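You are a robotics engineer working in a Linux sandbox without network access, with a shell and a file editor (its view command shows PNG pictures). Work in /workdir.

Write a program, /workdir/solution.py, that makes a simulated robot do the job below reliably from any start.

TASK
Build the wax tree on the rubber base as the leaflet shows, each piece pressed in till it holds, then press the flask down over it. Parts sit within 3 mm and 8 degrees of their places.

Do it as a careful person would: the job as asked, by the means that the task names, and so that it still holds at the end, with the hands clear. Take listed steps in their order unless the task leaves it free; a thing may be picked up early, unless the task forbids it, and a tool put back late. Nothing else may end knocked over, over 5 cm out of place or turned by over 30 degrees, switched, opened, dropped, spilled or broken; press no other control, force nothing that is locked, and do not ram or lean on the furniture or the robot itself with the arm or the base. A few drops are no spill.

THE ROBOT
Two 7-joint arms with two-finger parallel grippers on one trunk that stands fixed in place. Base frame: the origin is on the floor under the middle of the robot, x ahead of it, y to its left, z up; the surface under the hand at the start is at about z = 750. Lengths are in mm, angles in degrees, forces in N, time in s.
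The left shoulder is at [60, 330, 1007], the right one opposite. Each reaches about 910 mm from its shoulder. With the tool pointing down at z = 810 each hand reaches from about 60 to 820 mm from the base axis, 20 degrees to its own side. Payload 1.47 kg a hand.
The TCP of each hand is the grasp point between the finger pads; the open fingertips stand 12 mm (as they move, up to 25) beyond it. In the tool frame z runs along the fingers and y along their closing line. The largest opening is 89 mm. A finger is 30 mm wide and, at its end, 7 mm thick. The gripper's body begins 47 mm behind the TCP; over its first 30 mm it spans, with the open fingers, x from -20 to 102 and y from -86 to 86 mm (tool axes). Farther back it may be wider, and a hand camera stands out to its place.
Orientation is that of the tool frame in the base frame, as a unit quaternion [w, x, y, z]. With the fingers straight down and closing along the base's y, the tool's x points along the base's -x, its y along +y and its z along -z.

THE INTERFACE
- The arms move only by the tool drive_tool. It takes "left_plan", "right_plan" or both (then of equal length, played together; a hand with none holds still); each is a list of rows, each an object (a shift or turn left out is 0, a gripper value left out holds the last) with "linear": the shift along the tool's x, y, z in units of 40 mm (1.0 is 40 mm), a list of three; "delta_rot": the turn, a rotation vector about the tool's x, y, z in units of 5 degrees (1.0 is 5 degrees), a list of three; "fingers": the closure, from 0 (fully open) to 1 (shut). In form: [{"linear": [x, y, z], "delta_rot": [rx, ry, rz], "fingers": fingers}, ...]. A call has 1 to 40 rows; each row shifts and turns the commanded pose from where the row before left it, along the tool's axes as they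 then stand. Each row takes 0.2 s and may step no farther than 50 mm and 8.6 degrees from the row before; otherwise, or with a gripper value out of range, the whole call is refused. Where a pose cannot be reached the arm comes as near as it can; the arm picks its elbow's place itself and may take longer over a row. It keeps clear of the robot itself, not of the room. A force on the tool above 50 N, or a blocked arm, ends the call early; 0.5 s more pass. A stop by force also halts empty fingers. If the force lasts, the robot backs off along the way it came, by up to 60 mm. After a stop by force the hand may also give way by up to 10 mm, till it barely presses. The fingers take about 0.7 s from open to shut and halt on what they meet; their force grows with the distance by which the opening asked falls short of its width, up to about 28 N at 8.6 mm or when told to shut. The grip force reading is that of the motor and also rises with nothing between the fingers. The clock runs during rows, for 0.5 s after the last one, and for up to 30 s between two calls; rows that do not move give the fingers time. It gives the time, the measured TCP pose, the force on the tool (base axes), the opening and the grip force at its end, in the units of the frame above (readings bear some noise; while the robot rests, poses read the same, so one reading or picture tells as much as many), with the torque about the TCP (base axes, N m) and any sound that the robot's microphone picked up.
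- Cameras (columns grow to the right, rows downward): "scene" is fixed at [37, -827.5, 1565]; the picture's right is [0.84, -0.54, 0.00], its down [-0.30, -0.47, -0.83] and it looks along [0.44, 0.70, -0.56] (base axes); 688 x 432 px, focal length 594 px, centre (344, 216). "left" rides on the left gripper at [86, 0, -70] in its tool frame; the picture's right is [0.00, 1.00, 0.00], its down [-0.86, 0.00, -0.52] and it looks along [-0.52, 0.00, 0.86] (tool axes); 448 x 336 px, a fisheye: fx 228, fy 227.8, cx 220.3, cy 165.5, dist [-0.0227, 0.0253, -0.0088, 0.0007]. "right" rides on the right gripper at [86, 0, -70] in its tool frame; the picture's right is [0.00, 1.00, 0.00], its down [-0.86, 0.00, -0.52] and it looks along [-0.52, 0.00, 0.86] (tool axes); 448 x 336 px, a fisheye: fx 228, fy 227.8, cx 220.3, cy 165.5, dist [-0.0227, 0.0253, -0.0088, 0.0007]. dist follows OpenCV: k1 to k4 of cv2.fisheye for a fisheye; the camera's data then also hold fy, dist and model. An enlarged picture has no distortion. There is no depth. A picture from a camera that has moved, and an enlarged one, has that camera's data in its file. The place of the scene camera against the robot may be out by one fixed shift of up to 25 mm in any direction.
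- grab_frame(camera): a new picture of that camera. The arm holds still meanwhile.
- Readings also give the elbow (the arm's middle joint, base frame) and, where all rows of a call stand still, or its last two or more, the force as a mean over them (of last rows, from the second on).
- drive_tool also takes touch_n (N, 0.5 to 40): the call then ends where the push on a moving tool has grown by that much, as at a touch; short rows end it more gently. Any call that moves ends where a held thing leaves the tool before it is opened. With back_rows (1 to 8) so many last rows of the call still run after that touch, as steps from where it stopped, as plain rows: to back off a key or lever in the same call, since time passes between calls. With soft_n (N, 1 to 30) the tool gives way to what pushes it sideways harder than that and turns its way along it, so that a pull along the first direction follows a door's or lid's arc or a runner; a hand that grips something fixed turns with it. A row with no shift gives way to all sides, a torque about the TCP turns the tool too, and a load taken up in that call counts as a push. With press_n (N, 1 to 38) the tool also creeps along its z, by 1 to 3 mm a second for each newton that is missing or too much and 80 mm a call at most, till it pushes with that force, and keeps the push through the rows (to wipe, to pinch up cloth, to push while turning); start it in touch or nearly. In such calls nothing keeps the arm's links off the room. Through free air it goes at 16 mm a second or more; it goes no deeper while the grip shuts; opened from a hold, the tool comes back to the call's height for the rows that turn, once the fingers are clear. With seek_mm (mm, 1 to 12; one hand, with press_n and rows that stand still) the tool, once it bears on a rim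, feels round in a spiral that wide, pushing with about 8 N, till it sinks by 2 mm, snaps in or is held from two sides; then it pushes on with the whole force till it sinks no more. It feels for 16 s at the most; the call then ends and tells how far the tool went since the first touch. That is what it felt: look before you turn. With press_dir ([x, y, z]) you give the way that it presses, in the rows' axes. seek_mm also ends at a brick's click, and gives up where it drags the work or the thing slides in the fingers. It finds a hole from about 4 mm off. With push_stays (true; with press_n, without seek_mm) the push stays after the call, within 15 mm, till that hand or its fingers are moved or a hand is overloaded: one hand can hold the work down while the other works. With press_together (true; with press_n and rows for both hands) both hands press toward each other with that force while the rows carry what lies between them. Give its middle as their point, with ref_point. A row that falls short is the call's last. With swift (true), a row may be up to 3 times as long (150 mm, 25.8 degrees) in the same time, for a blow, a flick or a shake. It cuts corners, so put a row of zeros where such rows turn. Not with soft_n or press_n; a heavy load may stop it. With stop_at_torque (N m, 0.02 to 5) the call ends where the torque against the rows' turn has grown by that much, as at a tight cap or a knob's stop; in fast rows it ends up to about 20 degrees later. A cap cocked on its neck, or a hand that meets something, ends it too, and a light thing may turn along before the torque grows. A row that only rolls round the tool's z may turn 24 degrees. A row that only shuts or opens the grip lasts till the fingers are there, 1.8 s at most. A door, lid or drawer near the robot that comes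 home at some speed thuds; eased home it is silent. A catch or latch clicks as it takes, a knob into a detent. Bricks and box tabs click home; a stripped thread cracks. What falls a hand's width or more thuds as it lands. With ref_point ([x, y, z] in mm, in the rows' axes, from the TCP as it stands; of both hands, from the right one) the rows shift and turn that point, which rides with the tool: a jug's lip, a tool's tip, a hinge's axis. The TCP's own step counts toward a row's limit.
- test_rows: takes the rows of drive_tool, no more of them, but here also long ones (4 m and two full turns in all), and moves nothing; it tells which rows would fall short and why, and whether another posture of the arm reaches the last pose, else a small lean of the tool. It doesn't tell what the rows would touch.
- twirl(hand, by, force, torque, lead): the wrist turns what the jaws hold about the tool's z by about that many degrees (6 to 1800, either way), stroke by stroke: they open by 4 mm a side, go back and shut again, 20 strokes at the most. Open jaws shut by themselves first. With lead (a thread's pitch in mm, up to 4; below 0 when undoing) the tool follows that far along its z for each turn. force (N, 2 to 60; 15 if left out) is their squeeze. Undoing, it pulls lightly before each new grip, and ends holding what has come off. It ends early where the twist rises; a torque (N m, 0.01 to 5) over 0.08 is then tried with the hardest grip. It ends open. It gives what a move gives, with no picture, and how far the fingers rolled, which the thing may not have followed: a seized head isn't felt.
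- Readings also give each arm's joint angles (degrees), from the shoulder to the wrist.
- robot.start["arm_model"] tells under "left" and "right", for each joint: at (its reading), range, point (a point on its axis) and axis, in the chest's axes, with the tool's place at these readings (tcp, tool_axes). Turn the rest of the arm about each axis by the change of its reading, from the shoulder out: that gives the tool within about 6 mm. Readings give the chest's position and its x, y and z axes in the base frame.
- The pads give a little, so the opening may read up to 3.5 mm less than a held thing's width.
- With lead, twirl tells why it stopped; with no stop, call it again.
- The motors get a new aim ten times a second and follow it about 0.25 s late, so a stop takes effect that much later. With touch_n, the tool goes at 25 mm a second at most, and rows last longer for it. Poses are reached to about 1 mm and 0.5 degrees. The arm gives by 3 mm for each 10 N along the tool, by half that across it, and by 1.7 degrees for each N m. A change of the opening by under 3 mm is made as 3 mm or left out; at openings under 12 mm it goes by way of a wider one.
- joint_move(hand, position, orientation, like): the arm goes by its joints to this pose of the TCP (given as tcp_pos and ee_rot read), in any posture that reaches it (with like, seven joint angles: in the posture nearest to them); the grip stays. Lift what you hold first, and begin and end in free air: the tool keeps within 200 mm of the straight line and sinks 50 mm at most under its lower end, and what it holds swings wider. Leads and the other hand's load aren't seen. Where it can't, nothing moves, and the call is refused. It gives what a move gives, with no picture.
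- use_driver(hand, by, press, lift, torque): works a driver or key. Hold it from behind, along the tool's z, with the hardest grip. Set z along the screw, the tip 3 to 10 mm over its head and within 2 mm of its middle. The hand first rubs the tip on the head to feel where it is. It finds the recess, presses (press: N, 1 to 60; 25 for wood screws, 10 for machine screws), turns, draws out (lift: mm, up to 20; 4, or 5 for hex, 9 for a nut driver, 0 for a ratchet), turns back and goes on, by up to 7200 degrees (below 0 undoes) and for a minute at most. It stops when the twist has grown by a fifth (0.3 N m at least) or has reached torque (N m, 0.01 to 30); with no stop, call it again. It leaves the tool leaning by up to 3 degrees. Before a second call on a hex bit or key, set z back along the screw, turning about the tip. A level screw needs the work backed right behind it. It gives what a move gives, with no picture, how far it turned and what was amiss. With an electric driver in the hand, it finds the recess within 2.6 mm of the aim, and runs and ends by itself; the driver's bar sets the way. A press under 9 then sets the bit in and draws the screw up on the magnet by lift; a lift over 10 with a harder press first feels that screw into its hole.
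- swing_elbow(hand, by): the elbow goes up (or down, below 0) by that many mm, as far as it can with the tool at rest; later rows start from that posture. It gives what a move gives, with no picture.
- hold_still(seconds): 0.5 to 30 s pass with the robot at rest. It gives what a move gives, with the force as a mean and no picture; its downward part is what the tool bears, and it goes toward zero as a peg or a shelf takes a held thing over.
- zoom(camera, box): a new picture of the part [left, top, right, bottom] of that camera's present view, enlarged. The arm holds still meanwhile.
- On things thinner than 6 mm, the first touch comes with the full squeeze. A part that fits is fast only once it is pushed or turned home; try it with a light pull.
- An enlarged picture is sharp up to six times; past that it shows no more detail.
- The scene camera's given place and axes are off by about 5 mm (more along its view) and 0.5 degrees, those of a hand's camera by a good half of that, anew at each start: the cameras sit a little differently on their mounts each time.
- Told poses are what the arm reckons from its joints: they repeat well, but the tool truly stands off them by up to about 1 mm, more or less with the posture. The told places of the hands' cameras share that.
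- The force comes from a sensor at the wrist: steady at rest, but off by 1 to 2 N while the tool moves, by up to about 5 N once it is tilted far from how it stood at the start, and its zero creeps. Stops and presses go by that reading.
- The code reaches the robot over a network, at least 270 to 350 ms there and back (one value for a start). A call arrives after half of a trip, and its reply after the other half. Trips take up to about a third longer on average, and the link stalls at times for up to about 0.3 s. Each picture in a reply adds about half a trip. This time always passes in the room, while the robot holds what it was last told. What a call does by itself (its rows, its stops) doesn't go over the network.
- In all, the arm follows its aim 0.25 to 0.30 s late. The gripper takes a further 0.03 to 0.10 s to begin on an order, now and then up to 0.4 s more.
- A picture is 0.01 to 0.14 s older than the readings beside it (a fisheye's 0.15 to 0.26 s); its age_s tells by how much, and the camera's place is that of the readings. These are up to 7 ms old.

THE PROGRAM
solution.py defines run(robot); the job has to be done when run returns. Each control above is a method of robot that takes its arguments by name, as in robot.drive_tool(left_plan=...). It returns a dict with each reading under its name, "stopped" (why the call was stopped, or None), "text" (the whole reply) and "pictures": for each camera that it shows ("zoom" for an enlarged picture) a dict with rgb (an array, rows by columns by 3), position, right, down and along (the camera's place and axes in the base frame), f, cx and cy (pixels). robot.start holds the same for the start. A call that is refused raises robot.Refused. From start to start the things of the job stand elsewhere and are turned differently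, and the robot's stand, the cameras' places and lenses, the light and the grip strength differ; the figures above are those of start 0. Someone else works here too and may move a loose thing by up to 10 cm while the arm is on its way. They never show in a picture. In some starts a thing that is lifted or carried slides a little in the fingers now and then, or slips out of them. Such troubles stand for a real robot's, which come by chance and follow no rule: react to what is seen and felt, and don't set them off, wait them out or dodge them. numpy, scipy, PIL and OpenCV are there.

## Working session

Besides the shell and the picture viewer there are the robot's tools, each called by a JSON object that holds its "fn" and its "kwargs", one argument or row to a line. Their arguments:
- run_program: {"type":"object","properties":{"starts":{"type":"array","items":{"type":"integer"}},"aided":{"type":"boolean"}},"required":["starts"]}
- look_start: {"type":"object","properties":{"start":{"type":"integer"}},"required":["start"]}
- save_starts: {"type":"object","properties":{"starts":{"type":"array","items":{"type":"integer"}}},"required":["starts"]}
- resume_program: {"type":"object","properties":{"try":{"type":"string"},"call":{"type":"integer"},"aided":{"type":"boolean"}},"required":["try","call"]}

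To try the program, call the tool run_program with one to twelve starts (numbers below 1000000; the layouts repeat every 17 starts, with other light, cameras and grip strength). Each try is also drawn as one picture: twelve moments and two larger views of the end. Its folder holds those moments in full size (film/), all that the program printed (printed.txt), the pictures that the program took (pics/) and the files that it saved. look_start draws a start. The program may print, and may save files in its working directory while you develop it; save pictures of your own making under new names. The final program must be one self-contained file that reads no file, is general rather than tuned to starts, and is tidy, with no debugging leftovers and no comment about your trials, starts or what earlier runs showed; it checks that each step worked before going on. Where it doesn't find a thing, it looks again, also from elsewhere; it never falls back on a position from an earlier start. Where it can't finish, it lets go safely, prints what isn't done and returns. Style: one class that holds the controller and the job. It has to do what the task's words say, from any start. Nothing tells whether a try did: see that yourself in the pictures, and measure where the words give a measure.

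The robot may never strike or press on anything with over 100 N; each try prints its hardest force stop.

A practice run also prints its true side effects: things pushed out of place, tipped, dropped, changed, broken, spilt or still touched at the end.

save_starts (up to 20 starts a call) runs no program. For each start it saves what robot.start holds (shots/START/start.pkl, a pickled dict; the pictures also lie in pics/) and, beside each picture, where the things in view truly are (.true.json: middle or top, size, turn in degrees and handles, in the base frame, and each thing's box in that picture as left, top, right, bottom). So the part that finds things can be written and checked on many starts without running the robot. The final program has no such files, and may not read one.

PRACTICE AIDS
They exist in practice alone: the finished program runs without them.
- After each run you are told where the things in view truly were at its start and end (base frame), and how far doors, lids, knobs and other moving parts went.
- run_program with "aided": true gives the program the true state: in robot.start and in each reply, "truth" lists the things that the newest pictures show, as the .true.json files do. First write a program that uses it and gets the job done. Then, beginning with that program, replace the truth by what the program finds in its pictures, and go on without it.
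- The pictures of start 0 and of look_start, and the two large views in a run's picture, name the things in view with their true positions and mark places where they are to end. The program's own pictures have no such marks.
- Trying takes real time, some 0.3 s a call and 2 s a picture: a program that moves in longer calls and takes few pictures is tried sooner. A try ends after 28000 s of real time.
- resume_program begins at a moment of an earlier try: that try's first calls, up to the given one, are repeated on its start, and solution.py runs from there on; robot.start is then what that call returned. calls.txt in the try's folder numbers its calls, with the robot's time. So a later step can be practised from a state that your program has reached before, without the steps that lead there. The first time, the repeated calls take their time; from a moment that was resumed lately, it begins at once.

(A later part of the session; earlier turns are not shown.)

```bash
cd /workdir; ls; ls bak; wc -l src/*.py; ls runs | tail -20
```

```text
bad.sh
bak
bench.py
crop.py
dbg.py
defl.py
dev
e1.py
ed.py
fingerfit.py
lay.py
leaf.pkl
lg.sh
log.txt
log2.txt
m3.pkl
maps.pkl
mk.sh
mkmaps.py
mont.py
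old_solution_018.py
pic.py
pics
plan_out.txt
pushes.py
pushes2.py
rec.pkl
replay.py
res.sh
runs
sh.sh
shapefit.py
shapefit2.py
shapelib.py
shots
solution.py
src
st.py
start0
t.py
t_board.py
t_edge.py
t_f.py
t_fl.py
t_fl2.py
t_flask.py
t_leaf.py
t_lie.py
t_map.py
t_mount.py
t_plan.py
t_rec.py
t_rec2.py
t_room.py
t_stand.py
t_stem.py
t_stuck.py
t_watch.py
t_zoom.py
v
xlib.py
src_022
src_023
src_024
src_025
src_028
src_029
src_036
src_039
    75 src/a_geo.py
    95 src/b_shapes.py
   209 src/c_vision.py
   238 src/c_vision2.py
   176 src/d_arm.py
   122 src/d_grasp.py
   162 src/e1_control.py
   171 src/e2_map.py
   203 src/e3_plan.py
   269 src/e4_handle.py
   128 src/e5_job.py
  1848 total
032_start27
033_start27
034_start27
035_start27
036_start27
037_start27
038_start11
038_start12
038_start14
038_start17
038_start7
038_start8
038_start9
039_start41
039_start7
039_start8
040_start10
040_start13
040_start41
040_start8
```

```bash
cd /workdir; cat src/e4_handle.py
```

```text
    # ------------------------------------------------------------ watching the work

    def held_body(self, hand, doubt, slide=(0, 0, 0)):
        """The hand's load, as a body that may have slid or swung between the pads by so much."""
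        load = hand.load
        centre = hand.pose @ shift(load.spot + slide)
        play = np.array([1, 0.1, 1, 2, 3, 0.3] if load.by_faces else [1, 0.3, 1, 3, 3, 3])
        return body([(sunk(load.shape, load.sunk), shift(-load.spot) @ load.sure_grip)], centre, doubt * play, centre[:3, :3])

    def holds(self, hand):
        return hand.load is not None and hand.opening > hand.load.width / 2

    def note_grip(self, hand, held, views):
        """Notes the load's fitted pose, after a wider search if two views fit it badly; tells whether the load was found.

        One view tells distance poorly, so later fits start from what two views or a clear slide have shown.
        A ring that is held by its faces shows too little of itself to the hand's own camera alone.
        """
        load = hand.load
        if not self.holds(hand) or load.by_faces and len(views) == 1:
            return self.holds(hand)
        if held.match < 0.5 and len(views) > 1:
            guesses = [self.held_body(hand, 4, (x, 0, z)) for x in (-7, 0, 7) for z in (-16, -8, 0, 8)]
            for guess in guesses:
                fit([guess, body(self.tree.parts, self.tree.pose, 0)], views, narrowing(8))
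            best = max(guesses, key=lambda guess: guess.support)
            held = best if best.support > max(held.support, 0) + 0.15 * held.count else held
        if held.support <= 0:
            return False
        load.grip = inverse(hand.pose) @ held.pose @ held.parts[0][1]
        if len(views) > 1 or np.abs(difference(load.sure_grip, load.grip) / [2, 2, 2, 3, 3, 3]).max() > 1:
            load.sure_grip = load.grip
        return True

    def examine(self, hand):
        """Finds how the load sits between the fingers, as far as that shows; tells whether it is still there."""
        load = hand.load
        if self.holds(hand) and not load.by_faces:
            view = self.look(hand, apply(hand.pose @ load.grip, load.shape.middle), 3 * load.shape.middle[2] + 10)
            held = self.held_body(hand, 1)
            fit([held], [view], narrowing(4))
            self.note_grip(hand, held, [view])
        return self.holds(hand)

    def fit_tree(self, views, doubt, others=()):
        """Fits the tree, which may have slid by so much, along with other bodies; tells whether it is there."""
        tree = self.tree
        before = tree.pose
        tree.pose, tree.doubt = upright(before, [*before[:2, 3], TABLE]), np.array([doubt, doubt, 0.3, 0.1, 0.1, doubt])
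        seated = [thing for thing in self.things if thing.seat]
        for thing in seated:
            thing.doubt = np.array([doubt, doubt, 0.5, 3, 3, 8])
        fit([tree, *seated, *others], views, narrowing(3 * doubt))
        for thing in seated:
            thing.pose = upright(thing.pose, apply(tree.pose @ self.seat(thing.seat), LOOSE * Z))
        return tree.match > TREE_MATCH

    def sight_up(self, hand, size, doubt):
        """Fits the load and the tree in this hand's picture and the watching hand's; tells whether both are there."""
        spot, watcher = (hand.pose @ hand.load.grip)[:3, 3], self.other(hand)
        views = [self.look(hand, spot, size)]
        if watcher.station == 'watching':
            views.append(self.look(watcher, spot, size))
            views[1].doubt = 3
            fit([body(self.tree.parts, self.tree.pose, 0)], views[1:], narrowing(8))
        held = self.held_body(hand, 1.5)
        there = self.fit_tree(views, doubt, [held])
        views[-1].doubt = 0
        return there and self.note_grip(hand, held, views)

    def tree_stays(self, hand):
        """Whether the tree is still in its place, as far as the loaded hand's camera can tell."""
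        view = self.look(hand, apply(self.tree.pose, 50 * Z), 200)
        showing = outlines(view, [(shape, self.tree.pose @ pose) for shape, pose in self.tree.parts])
        return sum(len(points) for points, _ in showing) < 150 or self.fit_tree([view], 4, [self.held_body(hand, 0)])

    def search_tree(self, hands):
        """Looks from above for the tree, which may have been moved and turned; tells whether it was found."""
        before = self.tree.pose
        for hand, offset in itertools.product(hands, SURVEY_OFFSETS):
            spot = before[:3, 3] + np.multiply(offset, [1, 1, 0])
            self.park(self.other(hand))
            if not self.overlook(hand, spot):
                continue
            view = self.look(hand, spot, 420)
            screen_off(view, self.leaflet_screens())
            found = upright(before, find_base(view).pose[:3, 3])
            guesses = [body(self.tree.parts, found @ turn(Z, yaw), (3, 3, 0.3, 0.1, 0.1, 6)) for yaw in range(-180, 180, 12)]
            for guess in guesses:
                fit([guess], [view], (5, 3, 2))
            best = max(guesses, key=lambda guess: guess.match - 3e-4 * abs(difference(before, guess.pose)[5]))
            if best.match > 0.5:
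                for thing in self.things:
                    thing.pose = best.pose @ inverse(before) @ thing.pose if thing.seat else thing.pose
                self.tree.pose = best.pose
                return self.fit_tree([self.look(hand, apply(best.pose, 50 * Z), 200)], 2)
        return False

    def sight_thing(self, hand, thing, doubt):
        """Fits a thing afresh in a close picture; tells whether it still is about where it was."""
        before, view = thing.pose, self.look(hand, middle(thing), 3 * thing.shape.middle[2] + 20 + 40 * bool(thing.seat))
        if thing.seat:
            return self.fit_tree([view], doubt) and thing.match > 0.4
        thing.doubt = doubt * np.array([1.5, 1.5, 0.4, 0.1, 0.1, 1.5] if thing.kind == 'flask' else [1, 1, 2, 3, 3, 3])
        fit([thing], [view], narrowing(4 * doubt))
        self.settle(thing, view)
        return thing.match > 0.5 and np.abs(difference(before, thing.pose)).max() < 15

    # ------------------------------------------------------------ handling

    def pick(self, thing, plan):
        """Shuts the fingers on a thing as planned; tells whether they hold it."""
        hand, grasp = plan.hand, plan.grasp
        self.park(self.other(hand))
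        if not self.cruise(hand, grasp.tool @ shift(-45 * Z), plan.taking):
            return False
        self.set_opening(hand, grasp.opening)
        if not self.come_down(hand, grasp.tool @ shift(-45 * Z)):
            return False
        for back, doubt in ((15, 2), (2 * grasp.rests, 0.7)):
            if not self.sight_thing(hand, thing, doubt):
                return False
            grasp = min(plan.choose(thing), key=lambda other: np.abs(difference(grasp.tool, other.tool)).sum())
            self.glide(hand, grasp.tool @ shift(-back * Z), step=4, touch_n=TOUCH)
            if apply(inverse(grasp.tool), hand.pose[:3, 3])[2] < -back - 2:
                self.glide(hand, hand.pose @ shift(-30 * Z), step=8)
                return False
        if grasp.rests:
            self.lower(hand, 5, step=0.5)
        spot = apply(inverse(hand.pose), grasp.spot) * [1, 0, 1]
        grip = shift(spot - apply(inverse(grasp.tool), grasp.spot)) @ inverse(grasp.tool) @ thing.pose
        self.set_opening(hand, 0)
        hand.load = Record(kind=thing.kind, shape=thing.shape, width=grasp.width, by_faces=thing.kind in RINGS and grasp.width < 15,
                           spot=spot, grip=grip, first_grip=grip, sure_grip=grip, source=thing.pose, sunk=0)
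        self.things = [other for other in self.things if other is not thing]
        return self.holds(hand)

    def lift(self, hand):
        """Lifts the load clear and sees how it sits; tells whether it came along."""
        hand.load.sunk = 0
        return self.holds(hand) and self.glide(hand, shift(25 * Z) @ hand.pose, step=5) and self.examine(hand)

    def twist(self, hand, goal):
        """Turns a load that stands in its seat to the goal's yaw; tells whether there was room for that."""
        now = hand.pose @ hand.load.grip
        axis, yaw = shift(now[:3, 3]), wrapped(heading(goal[:3, 0]) - heading(now[:3, 0]))
        tools = np.array([axis @ turn(Z, part) @ inverse(axis) @ hand.pose for part in np.linspace(0, yaw, int(abs(yaw) / 6.5) + 2)[1:]])
        joints, reached = solve_arm(hand.arm, tools, [hand.joints] * len(tools))
        return (reached.all() and ease(hand.arm, joints, self.wall).min() > 0
                and self.room(tools, hand.opening, self.obstacles()).min() > 0 and self.glide(hand, *tools))

    def insert(self, hand, number, goal, joints):
        """Brings the load into a seat, as far as the goal or as it goes without force; tells whether it is in."""
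        load, place = hand.load, inverse(self.tree.pose) @ goal
        depth = self.seat(number)[2, 3] + DEPTHS[load.kind] - place[2, 3]

        def over(height):
            return shift((depth + height) * Z) @ self.tree.pose @ place @ inverse(load.grip)

        def fits():
            return (np.linalg.norm(difference(hand.pose, over(0))[3:]) < 12
                    and self.room(over(-6)[None], release_opening(load.width), self.obstacles())[0] > -3)

        size, heights = (170, [155, 100, 45, 6]) if load.kind == 'flask' else (80, [20, 6])
        heights += [HOVER] * 4
        if not (self.cruise(hand, over(heights[0]), joints) and self.tree_stays(hand)
                and self.come_down(hand, over(heights[0]), touch_n=2 * SEATING)):
            return False
        if load.kind != 'flask':
            self.watch(hand, over(HOVER))
        for above, below in zip(heights, heights[1:]):
            if not (self.sight_up(hand, size + 2 * min(above, 35), 2 if above > 6 else 1) and fits()):
                return False
            miss = difference(hand.pose @ load.grip, over(above) @ load.grip)
            if not self.glide(hand, over(above), over(below), step=5, touch_n=TOUCH):
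                return False
            if above == HOVER and np.abs(miss[:2]).max() < 0.5 and abs(miss[2]) < 1.5:
                break
        self.lower(hand, HOVER + depth, force=SEATING)
        load.sunk = (over(0) - hand.pose)[2, 3] * ('tier' not in load.kind)
        return self.snapped or self.sight_up(hand, size + 10, 1.7) and self.sits(hand, number)

    def sits(self, hand, number):
        """Whether the load's lower end is in the seat of that number; the more off its middle it seems, the deeper it has to be."""
        offset = (inverse(self.tree.pose @ self.seat(number)) @ hand.pose @ hand.load.grip)[:3, 3]
        aside = max(np.hypot(*offset[:2]), 1.5)
        return aside < 3 and -3 < offset[2] < DEPTHS[hand.load.kind] - aside

    def press(self, hand, number):
        """Pushes a part down till it snaps into the seat of that number, unless it gives way.

        A part snaps only when it is in line with its seat.  The arm yields outward under the push, so it presses on a slant
        over the middle of the tree; a cup bends outward, so a ring is leaned along with it.
        """
        kind, place, first = BUILD_ORDER[number], self.seat(number), hand.pose
        on_arm, foot = np.hypot(*place[:2, 3]) > 1, self.tree.pose @ place @ turn(Z, heading(place[:3, 3]))
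        rows = rows_through([first, foot @ turn(Y, BEND * on_arm) @ inverse(foot) @ first], 1) + [{}] * 8
        outward, aside = unit((first[:3, 3] - hand.arm.points[0]) * [1, 1, 0]), (first - foot)[:3, 3] * [1, 1, 0]
        way = -Z if on_arm else -unit(Z + SLANT * outward + aside / FLASK_LENGTH)
        for force in -way[2] * PRESSES[kind] * np.array([1, HARDER]):
            if (self.snapped or hand.pose[2, 3] < first[2, 3] - DEPTHS[kind] - 3
                    or self.drive(hand, rows, press_n=float(force), press_dir=(way @ hand.pose[:3, :3]).tolist())['stopped']):
                break

    def press_flask(self, hand):
        """Presses the flask home with a fingertip on each side of its rim."""
        above = apply(self.tree.pose @ self.seat(-1), (FLASK_LENGTH + DEPTHS['flask'] + fingertip(STRADDLE)) * Z)
        tool = upright(hand.pose, above) @ turn(X, 180)
        self.glide(hand, shift(20 * Z) @ tool)
        self.set_opening(hand, STRADDLE)
        if self.glide(hand, tool, step=8) and self.lower(hand, DEPTHS['flask'] + 4):
            self.press(hand, -1)
        any(self.glide(hand, shift(20 * Z) @ tool, step=8) for _ in range(2))

    def release(self, hand):
        """Opens the fingers a little and draws them back."""
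        self.set_opening(hand, release_opening(hand.load.width))
        hand.load = None
        self.glide(hand, hand.pose @ shift(-30 * Z), step=8)

    def drag(self, ring, plan):
        """Sweeps the shut fingers along the table, through or against a ring; tells whether they went the whole way."""
        hand = plan.hand
        self.park(self.other(hand))
        if not self.cruise(hand, plan.tool, plan.taking):
            return False
        self.set_opening(hand, 0)
        if not self.come_down(hand, shift(25 * Z) @ plan.tool):
            return False
        self.lower(hand, 25 + plan.sinking, step=1)
        dragged = self.glide(hand, shift(plan.way) @ hand.pose, step=5, touch_n=2 * SEATING)
        self.glide(hand, shift(30 * Z) @ hand.pose, step=5)
        ring.pose = shift((hand.pose - plan.tool)[:3, 3] * [1, 1, 0] * (not stands(ring))) @ ring.pose
        return dragged

    def set_down(self, hand, goal, joints):
        """Puts the load on the table; tells whether it got there."""
        load = hand.load

        def over(height):
            tool = goal @ inverse(load.grip)
            return shift((TABLE + height - self.extremes(hand, tool)[:, 2].min()) * Z) @ tool

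        if not self.travel(hand, over(25), joints):
            return False
        if self.examine(hand) and np.linalg.norm(difference(hand.pose, over(25))[3:]) < 20:
            self.glide(hand, over(25), over(8), step=5, touch_n=TOUCH)
        self.lower(hand, 35)
        self.things.append(thing_at(load.kind, hand.pose @ load.grip, 1))
        self.release(hand)
        return True

    def recover(self, hand):
        """Frees the hand after a move that failed; what it still holds is put on the table."""
        load = hand.load
        if self.holds(hand):
            self.park(self.other(hand))
            goals = self.free_places(thing_at(load.kind, load.source, 1))
            for grip in (load.grip, load.first_grip):
                way = self.placing(hand, load.kind, inverse(grip)[None], load.width, goals, self.obstacles())
                if way and self.set_down(hand, way.goal @ inverse(grip) @ load.grip, way.putting):
                    return
            if self.set_down(hand, load.source @ inverse(load.first_grip) @ load.grip, None):
                return
            any(self.lower(hand, 75, step=2) for _ in range(6))
        if load:
            self.things.append(thing_at(load.kind, laid(load.kind, hand.pose[:3, 3], 0, 90), 1))
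            self.release(hand)
```

```bash
cd /workdir; cat src/e5_job.py; cat src/e1_control.py; cat dev/flask.py
```

```text
    # ------------------------------------------------------------ the job

    def still_seated(self, thing):
        """Whether a thing is in the seat where it was left; the tree is sought anew if the last look left doubt."""
        if min(thing.match, self.tree.match) > TREE_MATCH:
            return True
        self.search_tree(self.hands)
        for hand in self.hands:
            self.park(self.other(hand))
            if self.overlook(hand, middle(thing), aside=130) and self.sight_thing(hand, thing, 2):
                return True
        return False

    def seen_again(self, thing):
        """A thing of the same kind, freshly seen from close by where the map has this one; None if there is none."""
        kind, spot, known = thing.kind, middle(thing), self.things
        for hand in self.hands[::1 if spot[1] > -80 else -1]:
            self.park(self.other(hand))
            if self.overlook(hand, spot, aside=130 * (kind == 'flask')):
                for size in (420,) if kind == 'flask' else (190, 420):
                    self.refresh(self.look(hand, spot, size), flask=kind == 'flask')
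                    seen = [other for other in self.things if other.kind == kind and not any(other is old for old in known)]
                    if seen:
                        return min(seen, key=lambda other: np.linalg.norm(middle(other) - spot))
                break
        return None

    def locate(self, kind):
        """The handiest loose thing of that kind; None, and it is taken off the map, if it isn't where the map has it."""
        thing = min((thing for thing in self.things if thing.kind == kind),
                    key=lambda thing: (not thing.seat, self.snags_at(middle(thing)), np.linalg.norm(middle(thing)[:2] - WORK_SPOT)))
        found = (thing if self.still_seated(thing) else None) if thing.seat else self.seen_again(thing)
        if not found:
            self.things = [other for other in self.things if other is not thing]
            self.snags.append(middle(thing))
        return found

    def carry(self, hand, plan):
        """Lifts the load and brings it to a goal of the plan; tells whether it got there."""
        places = inverse(self.tree.pose) @ np.array([plan.goal, *plan.goals])
        for _ in range(4):
            if not self.lift(hand):
                return False
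            if self.tree.match <= TREE_MATCH and plan.aim != 'table' and not self.search_tree([self.other(hand), hand]):
                return False
            self.park(self.other(hand))
            load, goals = hand.load, self.tree.pose @ places
            way = self.placing(hand, load.kind, inverse(load.sure_grip)[None], load.width, goals, self.obstacles())
            if not way and np.abs(difference(load.first_grip, load.grip)).max() > 5:
                return False
            goal, joints = (way.goal, way.putting) if way else (goals[0], plan.putting)
            if plan.aim == 'table':
                return self.set_down(hand, goal, joints)
            if self.insert(hand, plan.seat, goal, joints):
                return True
        self.lift(hand)
        return False

    def move(self, thing, plan):
        """Carries out one move of a thing; tells whether that went as planned."""
        hand, number = plan.hand, len(self.tree.parts)
        if plan.aim == 'drag':
            return self.drag(thing, plan)
        if not self.pick(thing, plan):
            return False
        in_seat = thing.seat == number and (self.snapped or not self.snags_at(middle(thing)) % 2)
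        if not (in_seat and self.twist(hand, plan.goal) or self.snapped or self.carry(hand, plan)):
            return False
        return plan.aim == 'table' or self.leave_in_seat(hand, plan)

    def leave_in_seat(self, hand, plan):
        """Lets go of the load in its seat, pressed home if that is the aim; tells whether it stays as planned."""
        kind, seat = hand.load.kind, self.seat(plan.seat)
        part = thing_at(kind, upright(hand.pose @ hand.load.grip, apply(self.tree.pose @ seat, LOOSE * Z)), 1)
        part.seat, part.parts = plan.seat, [(sunk(part.shape, DEPTHS[kind] * ('tier' not in kind)), np.eye(4))]
        if plan.aim == 'home':
            self.press(hand, plan.seat)
        self.release(hand)
        self.things.append(part)
        there = any(self.sight_thing(hand, part, doubt) for doubt in (1, 4))
        if not (self.snapped and plan.aim == 'home'):
            return there and plan.aim == 'seat'
        self.things.pop()
        yaw = heading(part.pose[:3, 0]) - heading(self.tree.pose[:3, 0])
        self.tree.parts.append((part.parts[0][0], upright(turn(Z, wrapped(yaw, part.shape.period)), seat[:3, 3])))
        return True

    def start_tree(self, base):
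        self.things = [thing for thing in self.things if thing is not base]
        self.tree = body([(SHAPES['base'], np.eye(4))], shift([*base.pose[:2, 3], TABLE]), 1)
        self.tree.pose, self.tree.match = self.tree.pose @ turn(Z, self.best_heading()), base.match

    def add_part(self):
        """Puts the next part in its place; tells whether it is home."""
        left, kind, self.snapped = len(self.wanted()), self.wanted()[0], False
        for _ in range(ATTEMPTS):
            if not any(thing.kind == kind for thing in self.things):
                self.survey()
                continue
            thing = self.locate(kind)
            if thing and kind == 'base':
                self.start_tree(thing)
            elif thing:
                plan = self.route(thing)
                if not (plan and self.move(thing, plan)):
                    self.snags.append(middle(thing))
                    if plan:
                        self.recover(plan.hand)
            if len(self.wanted()) < left:
                self.things = [thing for thing in self.things if thing.kind in self.wanted()]
                return True
        return False

    def build(self):
        """Does the job as far as it can be done, and leaves the hands empty and clear."""
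        while self.wanted() and self.add_part():
            pass
        for hand in self.hands:
            self.park(hand)
        if self.wanted():
            print('Not done; still to be put in:', ', '.join(self.wanted()))
        else:
            print('The tree is built and the flask is pressed down over it.')


def run(robot):
    WaxTreeBuilder(robot).build()
# ---------------------------------------------------------------- the controller and the job

BUILD_ORDER = ['base', 'stem', 'red tier', *['band'] * 5, 'yellow tier', *['signet'] * 5, 'dome', 'flask']
CUPS = [apply(turn(Z, yaw), CUP_CIRCLE * X) + (CUP_HEIGHT - PEG_DEPTH) * Z for yaw in (0, 72, -72, 144, -144)]
# For each part the earlier one that bears it, and its place on that.
SEATS = [None, (0, 7.5 * Z), (0, 37.5 * Z), *((2, cup) for cup in CUPS), (2, 46.4 * Z), *((8, cup) for cup in CUPS),
         (8, (46.2 - PEG_DEPTH) * Z), (0, 8 * Z)]
# How far each kind of part goes into its seat.
DEPTHS = {'stem': 16.5, 'red tier': 10, 'yellow tier': 10, 'flask': 13, **dict.fromkeys(RINGS, PEG_DEPTH)}
# How far above its seat a part stands before it is pressed in.
LOOSE = 1.2
# How far above a seat's mouth a part is lined up with it.
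HOVER = 2.5
# The opening at which both fingertips stand on the flask's rim.
STRADDLE = 76.0
CRUISE_HEIGHT = TABLE + 215
LOOK_HEIGHT = TABLE + 320
SURVEY_HEIGHT = TABLE + 330
PARKING = {'left': (330, 370), 'right': (240, -560)}
# Camera places (x, y) and elevations from which the whole table shows.
SURVEY = {'right': [(620, -180, 87), (450, -180, 105)],
          'left': [(620, 90, 87), (450, 90, 105), (450, 360, 105), (620, 360, 87)]}
SURVEY_OFFSETS = [(0, 0, 0), (45, -70, -30), (-40, 70, -30)]
# Where on the table both hands work with ease.
WORK_SPOT = (500, 100)
DOWNWARD = np.array([turn(Z, yaw) @ turn(X, 180) for yaw in range(0, 360, 45)])
ATTEMPTS = 14
TOUCH = 3.0
SEATING = 5.0
# The force that takes each kind of part home, and by how much the last push is harder.
PRESSES = {'red tier': 24, 'yellow tier': 24, 'flask': 24, **dict.fromkeys(['stem', *RINGS], 15)}
HARDER = 1.35
# Under a push a cup bends outward by so many degrees, and the arm yields outward by this share of its way down.
BEND = 2.0
SLANT = 0.65
TREE_MATCH = 0.4
LEAST_EASE = 2.0
LEAST_ROOM = 0.4
LEAST_SCORE = {'black': 0.3, 'red': 0.25, 'yellow': 0.22, 'green': 0.25, 'blue': 0.1, 'pink': 0.25, 'grey': 0.35}


class WaxTreeBuilder:
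    """Drives both arms, keeps track of what lies on the table, and does the job."""

    def __init__(self, robot):
        self.robot = robot
        self.hands = [Record(name=name, side=side, arm=read_arm(robot.start, name), lens=robot.start['pictures'][name], mount=np.eye(4),
                             balance=np.ones(3), calibrated=False, load=None, station=None)
                      for name, side in (('left', 1), ('right', -1))]
        self.wall = 480.0
        self.front = 620.0
        self.leaflet = None
        self.wood = np.zeros(MAP.shape[:2])
        self.things = []
        self.tree = None
        self.snags = []
        self.snapped = False
        self.random = np.random.default_rng(0)
        self.read(robot.start)

    # ------------------------------------------------------------ moving

    def other(self, hand):
        return self.hands[hand is self.hands[0]]

    def read(self, reply):
        for hand in self.hands:
            if f'{hand.name}_tcp_pos' in reply:
                rotation = Rotation.from_quat(np.roll(reply[f'{hand.name}_ee_rot'], -1)).as_matrix()
                hand.pose = frame(rotation, reply[f'{hand.name}_tcp_pos'])
                hand.joints = np.array(reply[f'{hand.name}_joint angles'])
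                hand.opening = reply[f'{hand.name}_opening']
                hand.force = np.array(reply[f'{hand.name}_contact_force'])
        self.snapped |= 'snap' in str(reply.get('heard'))
        return reply

    def drive(self, hand, rows, **options):
        return self.read(self.robot.drive_tool(**{f'{hand.name}_plan': rows}, **options))

    def glide(self, hand, *targets, step=35.0, **options):
        """Moves the tool along straight lines; tells whether it went all the way."""
        rows = rows_through([hand.pose, *targets], step) + [{'linear': [0, 0, 0]}]
        return not any(self.drive(hand, rows[first:first + 40], **options)['stopped'] for first in range(0, len(rows), 40))

    def set_opening(self, hand, opening):
        self.drive(hand, [{'fingers': float(np.clip(1 - opening / FULL_OPENING, 0, 1))}])

    def extremes(self, hand, pose):
        """The outermost points of the hand and its load at a tool pose."""
        points = hand_corners(pose[None], hand.opening)[0]
        return np.vstack([points, apply(pose @ hand.load.grip, hand.load.shape.points)]) if hand.load else points

    def gate(self, hand, pose):
        """A pose in free air over the given one, drawn in from the leaflet, the wall and the end of the reach."""
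        outward = (pose[:3, 3] - 250 * pose[:3, 2] - hand.arm.points[0]) * [1, 1, 0]
        spot = pose[:3, 3] - unit(outward) * max(np.linalg.norm(outward) - 560, 0)
        spot[2] += max(CRUISE_HEIGHT - self.extremes(hand, pose)[:, 2].min(), 0)
        return frame(pose[:3, :3], np.minimum(spot, [self.front, self.wall - 140, np.inf]))

    def swing(self, hand, target, joints, splits=3):
        """Goes by the joints to a pose in free air; by halves where the way would dip, stray or is refused."""
        like = solve_arm(hand.arm, target[None], [joints])[0][0]
        path = np.linspace(hand.joints, like, 11)
        tools = arm_chain(hand.arm, path)[2]
        points = np.vstack([self.extremes(hand, tool) for tool in tools])
        if not splits or (points[:, 2].min() > CRUISE_HEIGHT - 30 and np.all(points[:, :2] < [self.front + 110, self.wall - 20])):
            quaternion = np.roll(Rotation.from_matrix(target[:3, :3]).as_quat(), 1)
            try:
                return not self.read(self.robot.joint_move(hand=hand.name, position=target[:3, 3].tolist(),
                                                           orientation=quaternion.tolist(), like=like.tolist()))['stopped']
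            except self.robot.Refused:
                if not splits:
                    return False
        return self.swing(hand, self.gate(hand, tools[5]), path[5], splits - 1) and self.swing(hand, target, like, splits - 1)

    def cruise(self, hand, target, joints=None):
        """Goes up and across to the gate of a pose, in the posture that leads down to those joint angles."""
        if joints is None:
            joints = postures(hand.arm, target[None], self.wall)[0][0]
        leave, hand.station = self.gate(hand, hand.pose), None
        risen = np.abs(difference(hand.pose, leave)).max() < 5 or self.glide(hand, between(hand.pose, leave), leave)
        return risen and self.swing(hand, self.gate(hand, target), joints)

    def come_down(self, hand, target, **options):
        return self.glide(hand, between(target, hand.pose), target, **options)

    def travel(self, hand, target, joints=None):
        return self.cruise(hand, target, joints) and self.come_down(hand, target)

    def lower(self, hand, distance, step=0.7, force=TOUCH):
        """Lowers the hand gently by that far at the most; tells whether it touched something."""
        count = int(np.clip(np.ceil(distance / step), 1, 38))
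        rows = [{'linear': (-hand.pose[2, :3] * distance / count / 40).tolist()}] * count
        return bool(self.drive(hand, rows, touch_n=force)['stopped'])

    def park(self, hand):
        """Takes a hand out of the way, after one that watches it."""
        if self.other(hand).station == 'watching':
            self.park(self.other(hand))
        place = shift((*PARKING[hand.name], CRUISE_HEIGHT + 60)) @ turn(X, 180)
        if hand.station != 'parked' and any(self.travel(hand, place) for _ in range(2)):
            hand.station = 'parked'

    # ------------------------------------------------------------ looking

    def look(self, hand, spot, size):
        """An enlarged picture, so many mm wide, round a spot."""
        lens = hand.lens
        local = apply(inverse(hand.pose @ CAMERA), spot)
        outward = np.radians(angle_between(local, Z)) * local[:2] / (np.linalg.norm(local[:2]) + 1e-9)
        half = np.clip(lens['f'] * np.arctan(size / 2 / np.linalg.norm(local)), 28, 160)
        middle = np.clip([lens['cx'], lens['cy']] + lens['f'] * outward, half, lens['rgb'].shape[1::-1] - half)
        box = np.int32(np.r_[middle - half, middle + half]).tolist()
        picture = self.robot.zoom(camera=hand.name, box=box)['pictures']['zoom']
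        axes = Rotation.from_matrix(np.c_[picture['right'], picture['down'], picture['along']]).as_matrix()
        told = frame(axes, picture['position'])
        view = make_view(picture, told @ hand.mount, hand.balance)
        view.tool = hand.pose = told @ inverse(CAMERA)
        screen_off(view, hand_screens(view.tool, hand.opening, 6) + hand_screens(self.other(hand).pose, self.other(hand).opening))
        if hand.load and hand.load.by_faces:
            view.screens += [(view.tool @ turn(Z, yaw), (-40, hand.opening / 2 - 0.7, 0), (40, hand.opening / 2 + 1, 40)) for yaw in (0, 180)]
        return view

BUILD_ORDER[1], BUILD_ORDER[-1] = BUILD_ORDER[-1], BUILD_ORDER[1]; SEATS[1] = SEATS[-1]
PRESSES['stem'] = 24
MOST_SNAGS = 3
def experiment(b):
    b.add_part(); say('flask', b.add_part())
    for h in b.hands: b.park(h)
```

```bash
cd /workdir; cat src/a_geo.py src/b_shapes.py; diff bak/src_039/e5_job.py src/e5_job.py; diff bak/src_039/e4_handle.py src/e4_handle.py; tail -40 runs/040_start8/log2.txt
```

```text
"""Builds the wax tree of the leaflet on its rubber base and presses the flask down over it."""
import itertools
from types import SimpleNamespace as Record

import cv2
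import numpy as np
from scipy.linalg import block_diag
from scipy.spatial import ConvexHull, cKDTree
from scipy.spatial.transform import Rotation

X, Y, Z = np.eye(3)


# ---------------------------------------------------------------- poses (4 x 4 matrices, mm)

def unit(vector):
    return np.asarray(vector, float) / np.linalg.norm(vector)


def frame(rotation=np.eye(3), origin=(0, 0, 0)):
    pose = np.eye(4)
    pose[:3, :3], pose[:3, 3] = rotation, origin
    return pose


def shift(vector):
    return frame(origin=vector)


def turn(axis, degrees):
    return frame(Rotation.from_rotvec(np.radians(degrees) * np.asarray(axis, float)).as_matrix())


def inverse(pose):
    return frame(pose[:3, :3].T, -pose[:3, :3].T @ pose[:3, 3])


def apply(pose, points):
    return np.asarray(points, float) @ pose[:3, :3].T + pose[:3, 3]


def difference(start, end):
    """The shift (mm) and rotation vector (degrees), in base axes, from one pose to another."""
    spin = Rotation.from_matrix(end[:3, :3] @ start[:3, :3].T).as_rotvec(degrees=True)
    return np.r_[end[:3, 3] - start[:3, 3], spin]


def nudged(pose, change):
    """The pose after a shift and a turn about its own origin, both in base axes."""
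    spin = Rotation.from_rotvec(change[3:], degrees=True).as_matrix()
    return frame(spin @ pose[:3, :3], pose[:3, 3] + change[:3])


def upright(pose, origin):
    """The pose without its tilt, at another origin."""
    return shift(origin) @ turn(Z, heading(pose[:3, 0]))


def between(low, high):
    """A pose straight over the low one, on the way up to the high one."""
    return shift(0.5 * (high[2, 3] - low[2, 3]) * Z) @ low


def heading(vector):
    return np.degrees(np.arctan2(vector[1], vector[0]))


def angle_between(first, second):
    return np.degrees(np.arccos(np.clip(unit(first) @ unit(second), -1, 1)))


def wrapped(degrees, period=360):
    return (degrees + period / 2) % period - period / 2


# ---------------------------------------------------------------- shapes (z up the axis; rings lie in y-z)

TABLE = 750.0
BOARD_HEIGHT = 14.0
RING_CENTRE = 23.7
RING_RADIUS = 10.2
CUP_CIRCLE = 27.0
CUP_HEIGHT = 14.5
PEG_DEPTH = 8.1
FLASK_RADIUS = 44.5
FLASK_BORE = 41.0
FLASK_LENGTH = 150.0
FLASK_ENDS = [np.eye(4), shift(FLASK_LENGTH * Z) @ turn(X, 180)]
FLASK_BAND = 22.0
FLASK_HOLES = 14
FLASK_HOLE_PITCH = 21.2
LEAFLET_WIDTH = 420.0
LEAFLET_LEAN = 20.0
LEAFLET_BOX = np.array([(-8, -215, -5), (5, 215, 310)])


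def lathed(profile, sides=20):
    """The corners of a solid of revolution with this (radius, height) profile."""
    angles = np.linspace(0, 2 * np.pi, sides, endpoint=False)
    return np.array([(r * np.cos(a), r * np.sin(a), z) for r, z in profile for a in angles])


def thinned(points, spacing):
    return points[np.unique(np.round(points / spacing), axis=0, return_index=True)[1]]


def lathed_skin(profile, spacing):
    """Points all over a surface of revolution."""
    rings = [spot for start, end in zip(profile, profile[1:])
             for spot in np.linspace(start, end, int(np.hypot(*np.subtract(end, start)) / spacing) + 2)]
    return np.vstack([lathed([spot], int(2 * np.pi * spot[0] / spacing) + 1) for spot in rings])


def solid(colour, pieces, skin=None, period=1):
    """A shape made of convex pieces, the same after each period of turn; a gripper has to keep clear of its skin."""
    ends = np.cumsum([len(piece) for piece in pieces])
    if skin is None:
        edges = np.vstack([piece[ConvexHull(piece).simplices[:, pair]] for piece in pieces for pair in ([0, 1], [1, 2], [2, 0])])
        skin = thinned(np.linspace(edges[:, 0], edges[:, 1], 20).reshape(-1, 3), 1.8)
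    return Record(colour=colour, points=np.vstack(pieces), skin=skin, period=period, middle=np.vstack(pieces)[:, 2].max() / 2 * Z,
                  pieces=[np.arange(end - len(piece), end) for end, piece in zip(ends, pieces)])


def sunk(shape, depth):
    """What shows of a shape whose lower end is in a hole."""
    return Record(**{**vars(shape), 'points': np.maximum(shape.points, [-np.inf, -np.inf, depth])})


def tier_shape(colour, shoulder, top):
    pieces = [lathed([(7.28, 0), (7.28, 12)]), lathed([(6.42, 12), (6.42, shoulder - 0.5), (5.9, shoulder)]), lathed(top)]
    cup = lathed([(4.67, 0), (4.67, CUP_HEIGHT)]) + CUP_CIRCLE * X
    arm = lathed([(2.63, 5), (2.63, CUP_CIRCLE - 2)], 10)[:, ::-1] + 2.9 * Z
    return solid(colour, pieces + [apply(turn(Z, 72 * k), piece) for k in range(5) for piece in (cup, arm)], period=72)


def ring_shape(colour, bore, sections, extras=()):
    """A ring on its peg; a section is its angle from the peg, half width, outer radius and bevel."""
    def section(angle):
        half, outer, bevel = (np.interp(abs(angle), *np.array(sections).T[[0, column]]) for column in (1, 2, 3))
        way = np.array([0, np.sin(np.radians(angle)), -np.cos(np.radians(angle))])
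        return [side * x * X + r * way + RING_CENTRE * Z
                for side in (1, -1) for x, r in ((half, bore), (half, outer - bevel), (0.4 * half, outer))]
    angles = np.linspace(-180, 180, 17 if len(sections) > 6 else 25)
    pieces = [np.array(section(start) + section(end)) for start, end in zip(angles, angles[1:])]
    return solid(colour, pieces + [lathed([(1.05, 0), (1.75, 0.8), (1.75, RING_CENTRE - 9.5)], 12), *extras], period=180)


def box_corners(low, high):
    return np.array([(x, y, z) for x in (low[0], high[0]) for y in (low[1], high[1]) for z in (low[2], high[2])], float)


SHAPES = {
    'base': solid('black', [lathed([(51.9, 0), (51.9, 21.2)], 48), lathed([(19, 6), (8, 24)])],
                  lathed_skin([(52, 0), (52, 21.2), (45, 21.2), (45, 6), (19, 6), (8, 24), (4, 24)], 3)),
    'stem': solid('red', [lathed([(2.75, 0), (3.9, 1), (3.9, 16.5)]),
                          lathed([(5.65, 16.5), (6.25, 17.1), (6.25, 29.4), (5.65, 30)]),
                          lathed([(3.9, 30), (3.9, 39), (2.75, 40)])]),
    'red tier': tier_shape('red', 46.4, [(3.93, 46.4), (3.93, 55.2), (3.1, 56)]),
    'yellow tier': tier_shape('yellow', 38, [(4.7, 38), (4.7, 46.2)]),
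    'band': ring_shape('green', 8.75, [(22.5 * k, 2.7, 10.8 if k % 2 else 10.0, 0.25) for k in range(9)]),
    'signet': ring_shape('blue', 8.55, [(0, 1.3, 10.2, 0.45), (90, 1.4, 10.2, 0.5), (120, 1.65, 10.3, 0.5),
                                        (150, 3.2, 11.45, 0.3), (180, 4.95, 10.85, 0.3)],
                         [box_corners((-1.8, -1.8, 34), (1.8, 1.8, 36.8))]),
    'dome': ring_shape('pink', 8.36, [(0, 1.6, 10.2, 0.3), (45, 1.7, 10.2, 0.3), (90, 2.2, 10.35, 0.5),
                                      (120, 3.3, 10.75, 0.5), (150, 5.4, 11.35, 1.1), (180, 6.0, 11.7, 1.1)]),
    'flask': solid('grey', [lathed([(FLASK_RADIUS, 0), (FLASK_RADIUS, FLASK_LENGTH)], 48)],
                   lathed_skin([(FLASK_RADIUS, 0), (FLASK_RADIUS, FLASK_LENGTH)], 5)),
}


77c77
<         if plan.aim == 'home' and kind != 'flask':
---
>         if plan.aim == 'home':
80,81d79
<         if kind == 'flask':
<             self.press_flask(hand)
199c199,200
<         way = unit(-Z - SLANT * (not on_arm) * unit((first[:3, 3] - hand.arm.points[0]) * [1, 1, 0]))
---
>         outward, aside = unit((first[:3, 3] - hand.arm.points[0]) * [1, 1, 0]), (first - foot)[:3, 3] * [1, 1, 0]
>         way = -Z if on_arm else -unit(Z + SLANT * outward + aside / FLASK_LENGTH)
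128 drive_tool l [631.7, 75.1, 911.7] o5.2 F[0.8, -0.6, 0.3] M[-0.04, -0.01, -0.02] 
129 drive_tool l [628.3, 77.0, 910.6] o5.2 F[0.3, -4.6, 21.7] M[0.12, 0.08, -0.02] 21.16400059529865
130 drive_tool l [627.1, 77.8, 909.5] o5.2 F[0.4, -6.3, 29.4] M[0.01, -0.02, -0.07] 28.571400803653177
131 drive_tool l [627.9, 77.7, 910.4] o13.3 F[0.7, 0.2, 0.0] M[-0.06, 0.01, -0.02] 
132 drive_tool l [621.8, 86.4, 914.2] o13.3 F[0.9, -0.3, 0.2] M[0.0, 0.0, -0.03] 
133 zoom 
134 drive_tool l [576.1, 105.7, 990.3] o12.7 F[0.1, -0.3, 0.7] M[0.03, 0.02, -0.01] 
135 joint_move l [588.3, 144.3, 989.9] o12.7 F[-0.1, -0.1, 0.1] M[0.0, -0.02, -0.01] 
136 drive_tool l [588.3, 144.2, 989.9] o20.0 F[-0.1, -0.1, 0.2] M[0.01, -0.03, -0.01] 
137 drive_tool l [638.0, 126.5, 956.5] o20.0 F[-0.2, 0.2, 0.2] M[-0.03, -0.03, -0.01] 
138 zoom 
139 drive_tool l [636.3, 124.4, 926.9] o20.0 F[0.0, -0.4, 0.6] M[0.07, 0.0, 0.0] 
140 zoom 
141 drive_tool l [636.8, 125.2, 911.9] o20.0 F[0.1, 0.1, 0.6] M[-0.01, 0.02, 0.0] 
142 drive_tool l [636.9, 125.1, 912.0] o5.2 F[0.8, -0.3, 0.5] M[-0.01, 0.0, 0.01] 
143 drive_tool l [637.3, 125.4, 937.0] o5.2 F[0.3, 0.0, -3.4] M[0.09, 0.13, 0.0] 
144 zoom 
145 drive_tool l [587.7, 143.5, 1120.9] o5.2 F[-0.2, -0.4, -3.0] M[0.15, 0.08, -0.01] 
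146 joint_move l [591.0, 143.3, 1119.4] o5.2 F[-0.1, 0.2, -3.2] M[0.06, 0.08, -0.01] 
147 zoom 
148 drive_tool l [635.4, 126.0, 1081.1] o5.2 F[-0.3, -0.1, -3.0] M[0.1, 0.06, 0.0] 
149 zoom 
150 drive_tool l [637.4, 126.9, 1026.7] o5.2 F[-0.2, 0.2, -3.2] M[0.06, 0.08, -0.01] 
151 zoom 
152 drive_tool l [637.3, 127.3, 969.7] o5.2 F[-0.1, 0.0, -2.9] M[0.09, 0.09, -0.01] 
153 zoom 
154 drive_tool l [636.6, 128.9, 932.8] o5.2 F[-0.4, -0.3, -3.2] M[0.16, 0.05, 0.0] 
155 zoom 
156 drive_tool l [636.0, 125.8, 927.6] o5.2 F[0.0, -0.1, -3.0] M[0.12, 0.1, -0.01] 
157 zoom 
158 drive_tool l [636.2, 126.0, 928.5] o5.2 F[0.1, -0.3, -3.1] M[0.13, 0.11, 0.0] 
159 zoom 
160 drive_tool l [635.4, 125.1, 928.1] o5.2 F[-0.1, -0.2, -3.1] M[0.12, 0.08, 0.0] 
161 drive_tool l [635.3, 125.6, 920.1] o5.2 F[-0.3, -0.3, -3.0] M[0.09, 0.1, -0.02] 
162 zoom 
163 drive_tool l [629.9, 126.6, 911.1] o5.2 F[0.4, 2.5, 19.2] M[0.02, 0.07, 0.0] 22.192013549115725
164 drive_tool l [627.7, 127.1, 906.7] o5.2 F[1.3, 3.2, 26.7] M[-0.04, 0.05, 0.03] 29.95921829130623
165 drive_tool l [627.8, 126.5, 907.9] o13.3 F[0.8, -0.3, 0.7] M[0.01, 0.02, 0.02] 
166 drive_tool l [619.6, 126.2, 911.6] o13.3 F[1.0, -0.5, -0.1] M[0.01, 0.0, 0.01] 
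167 zoom 
```

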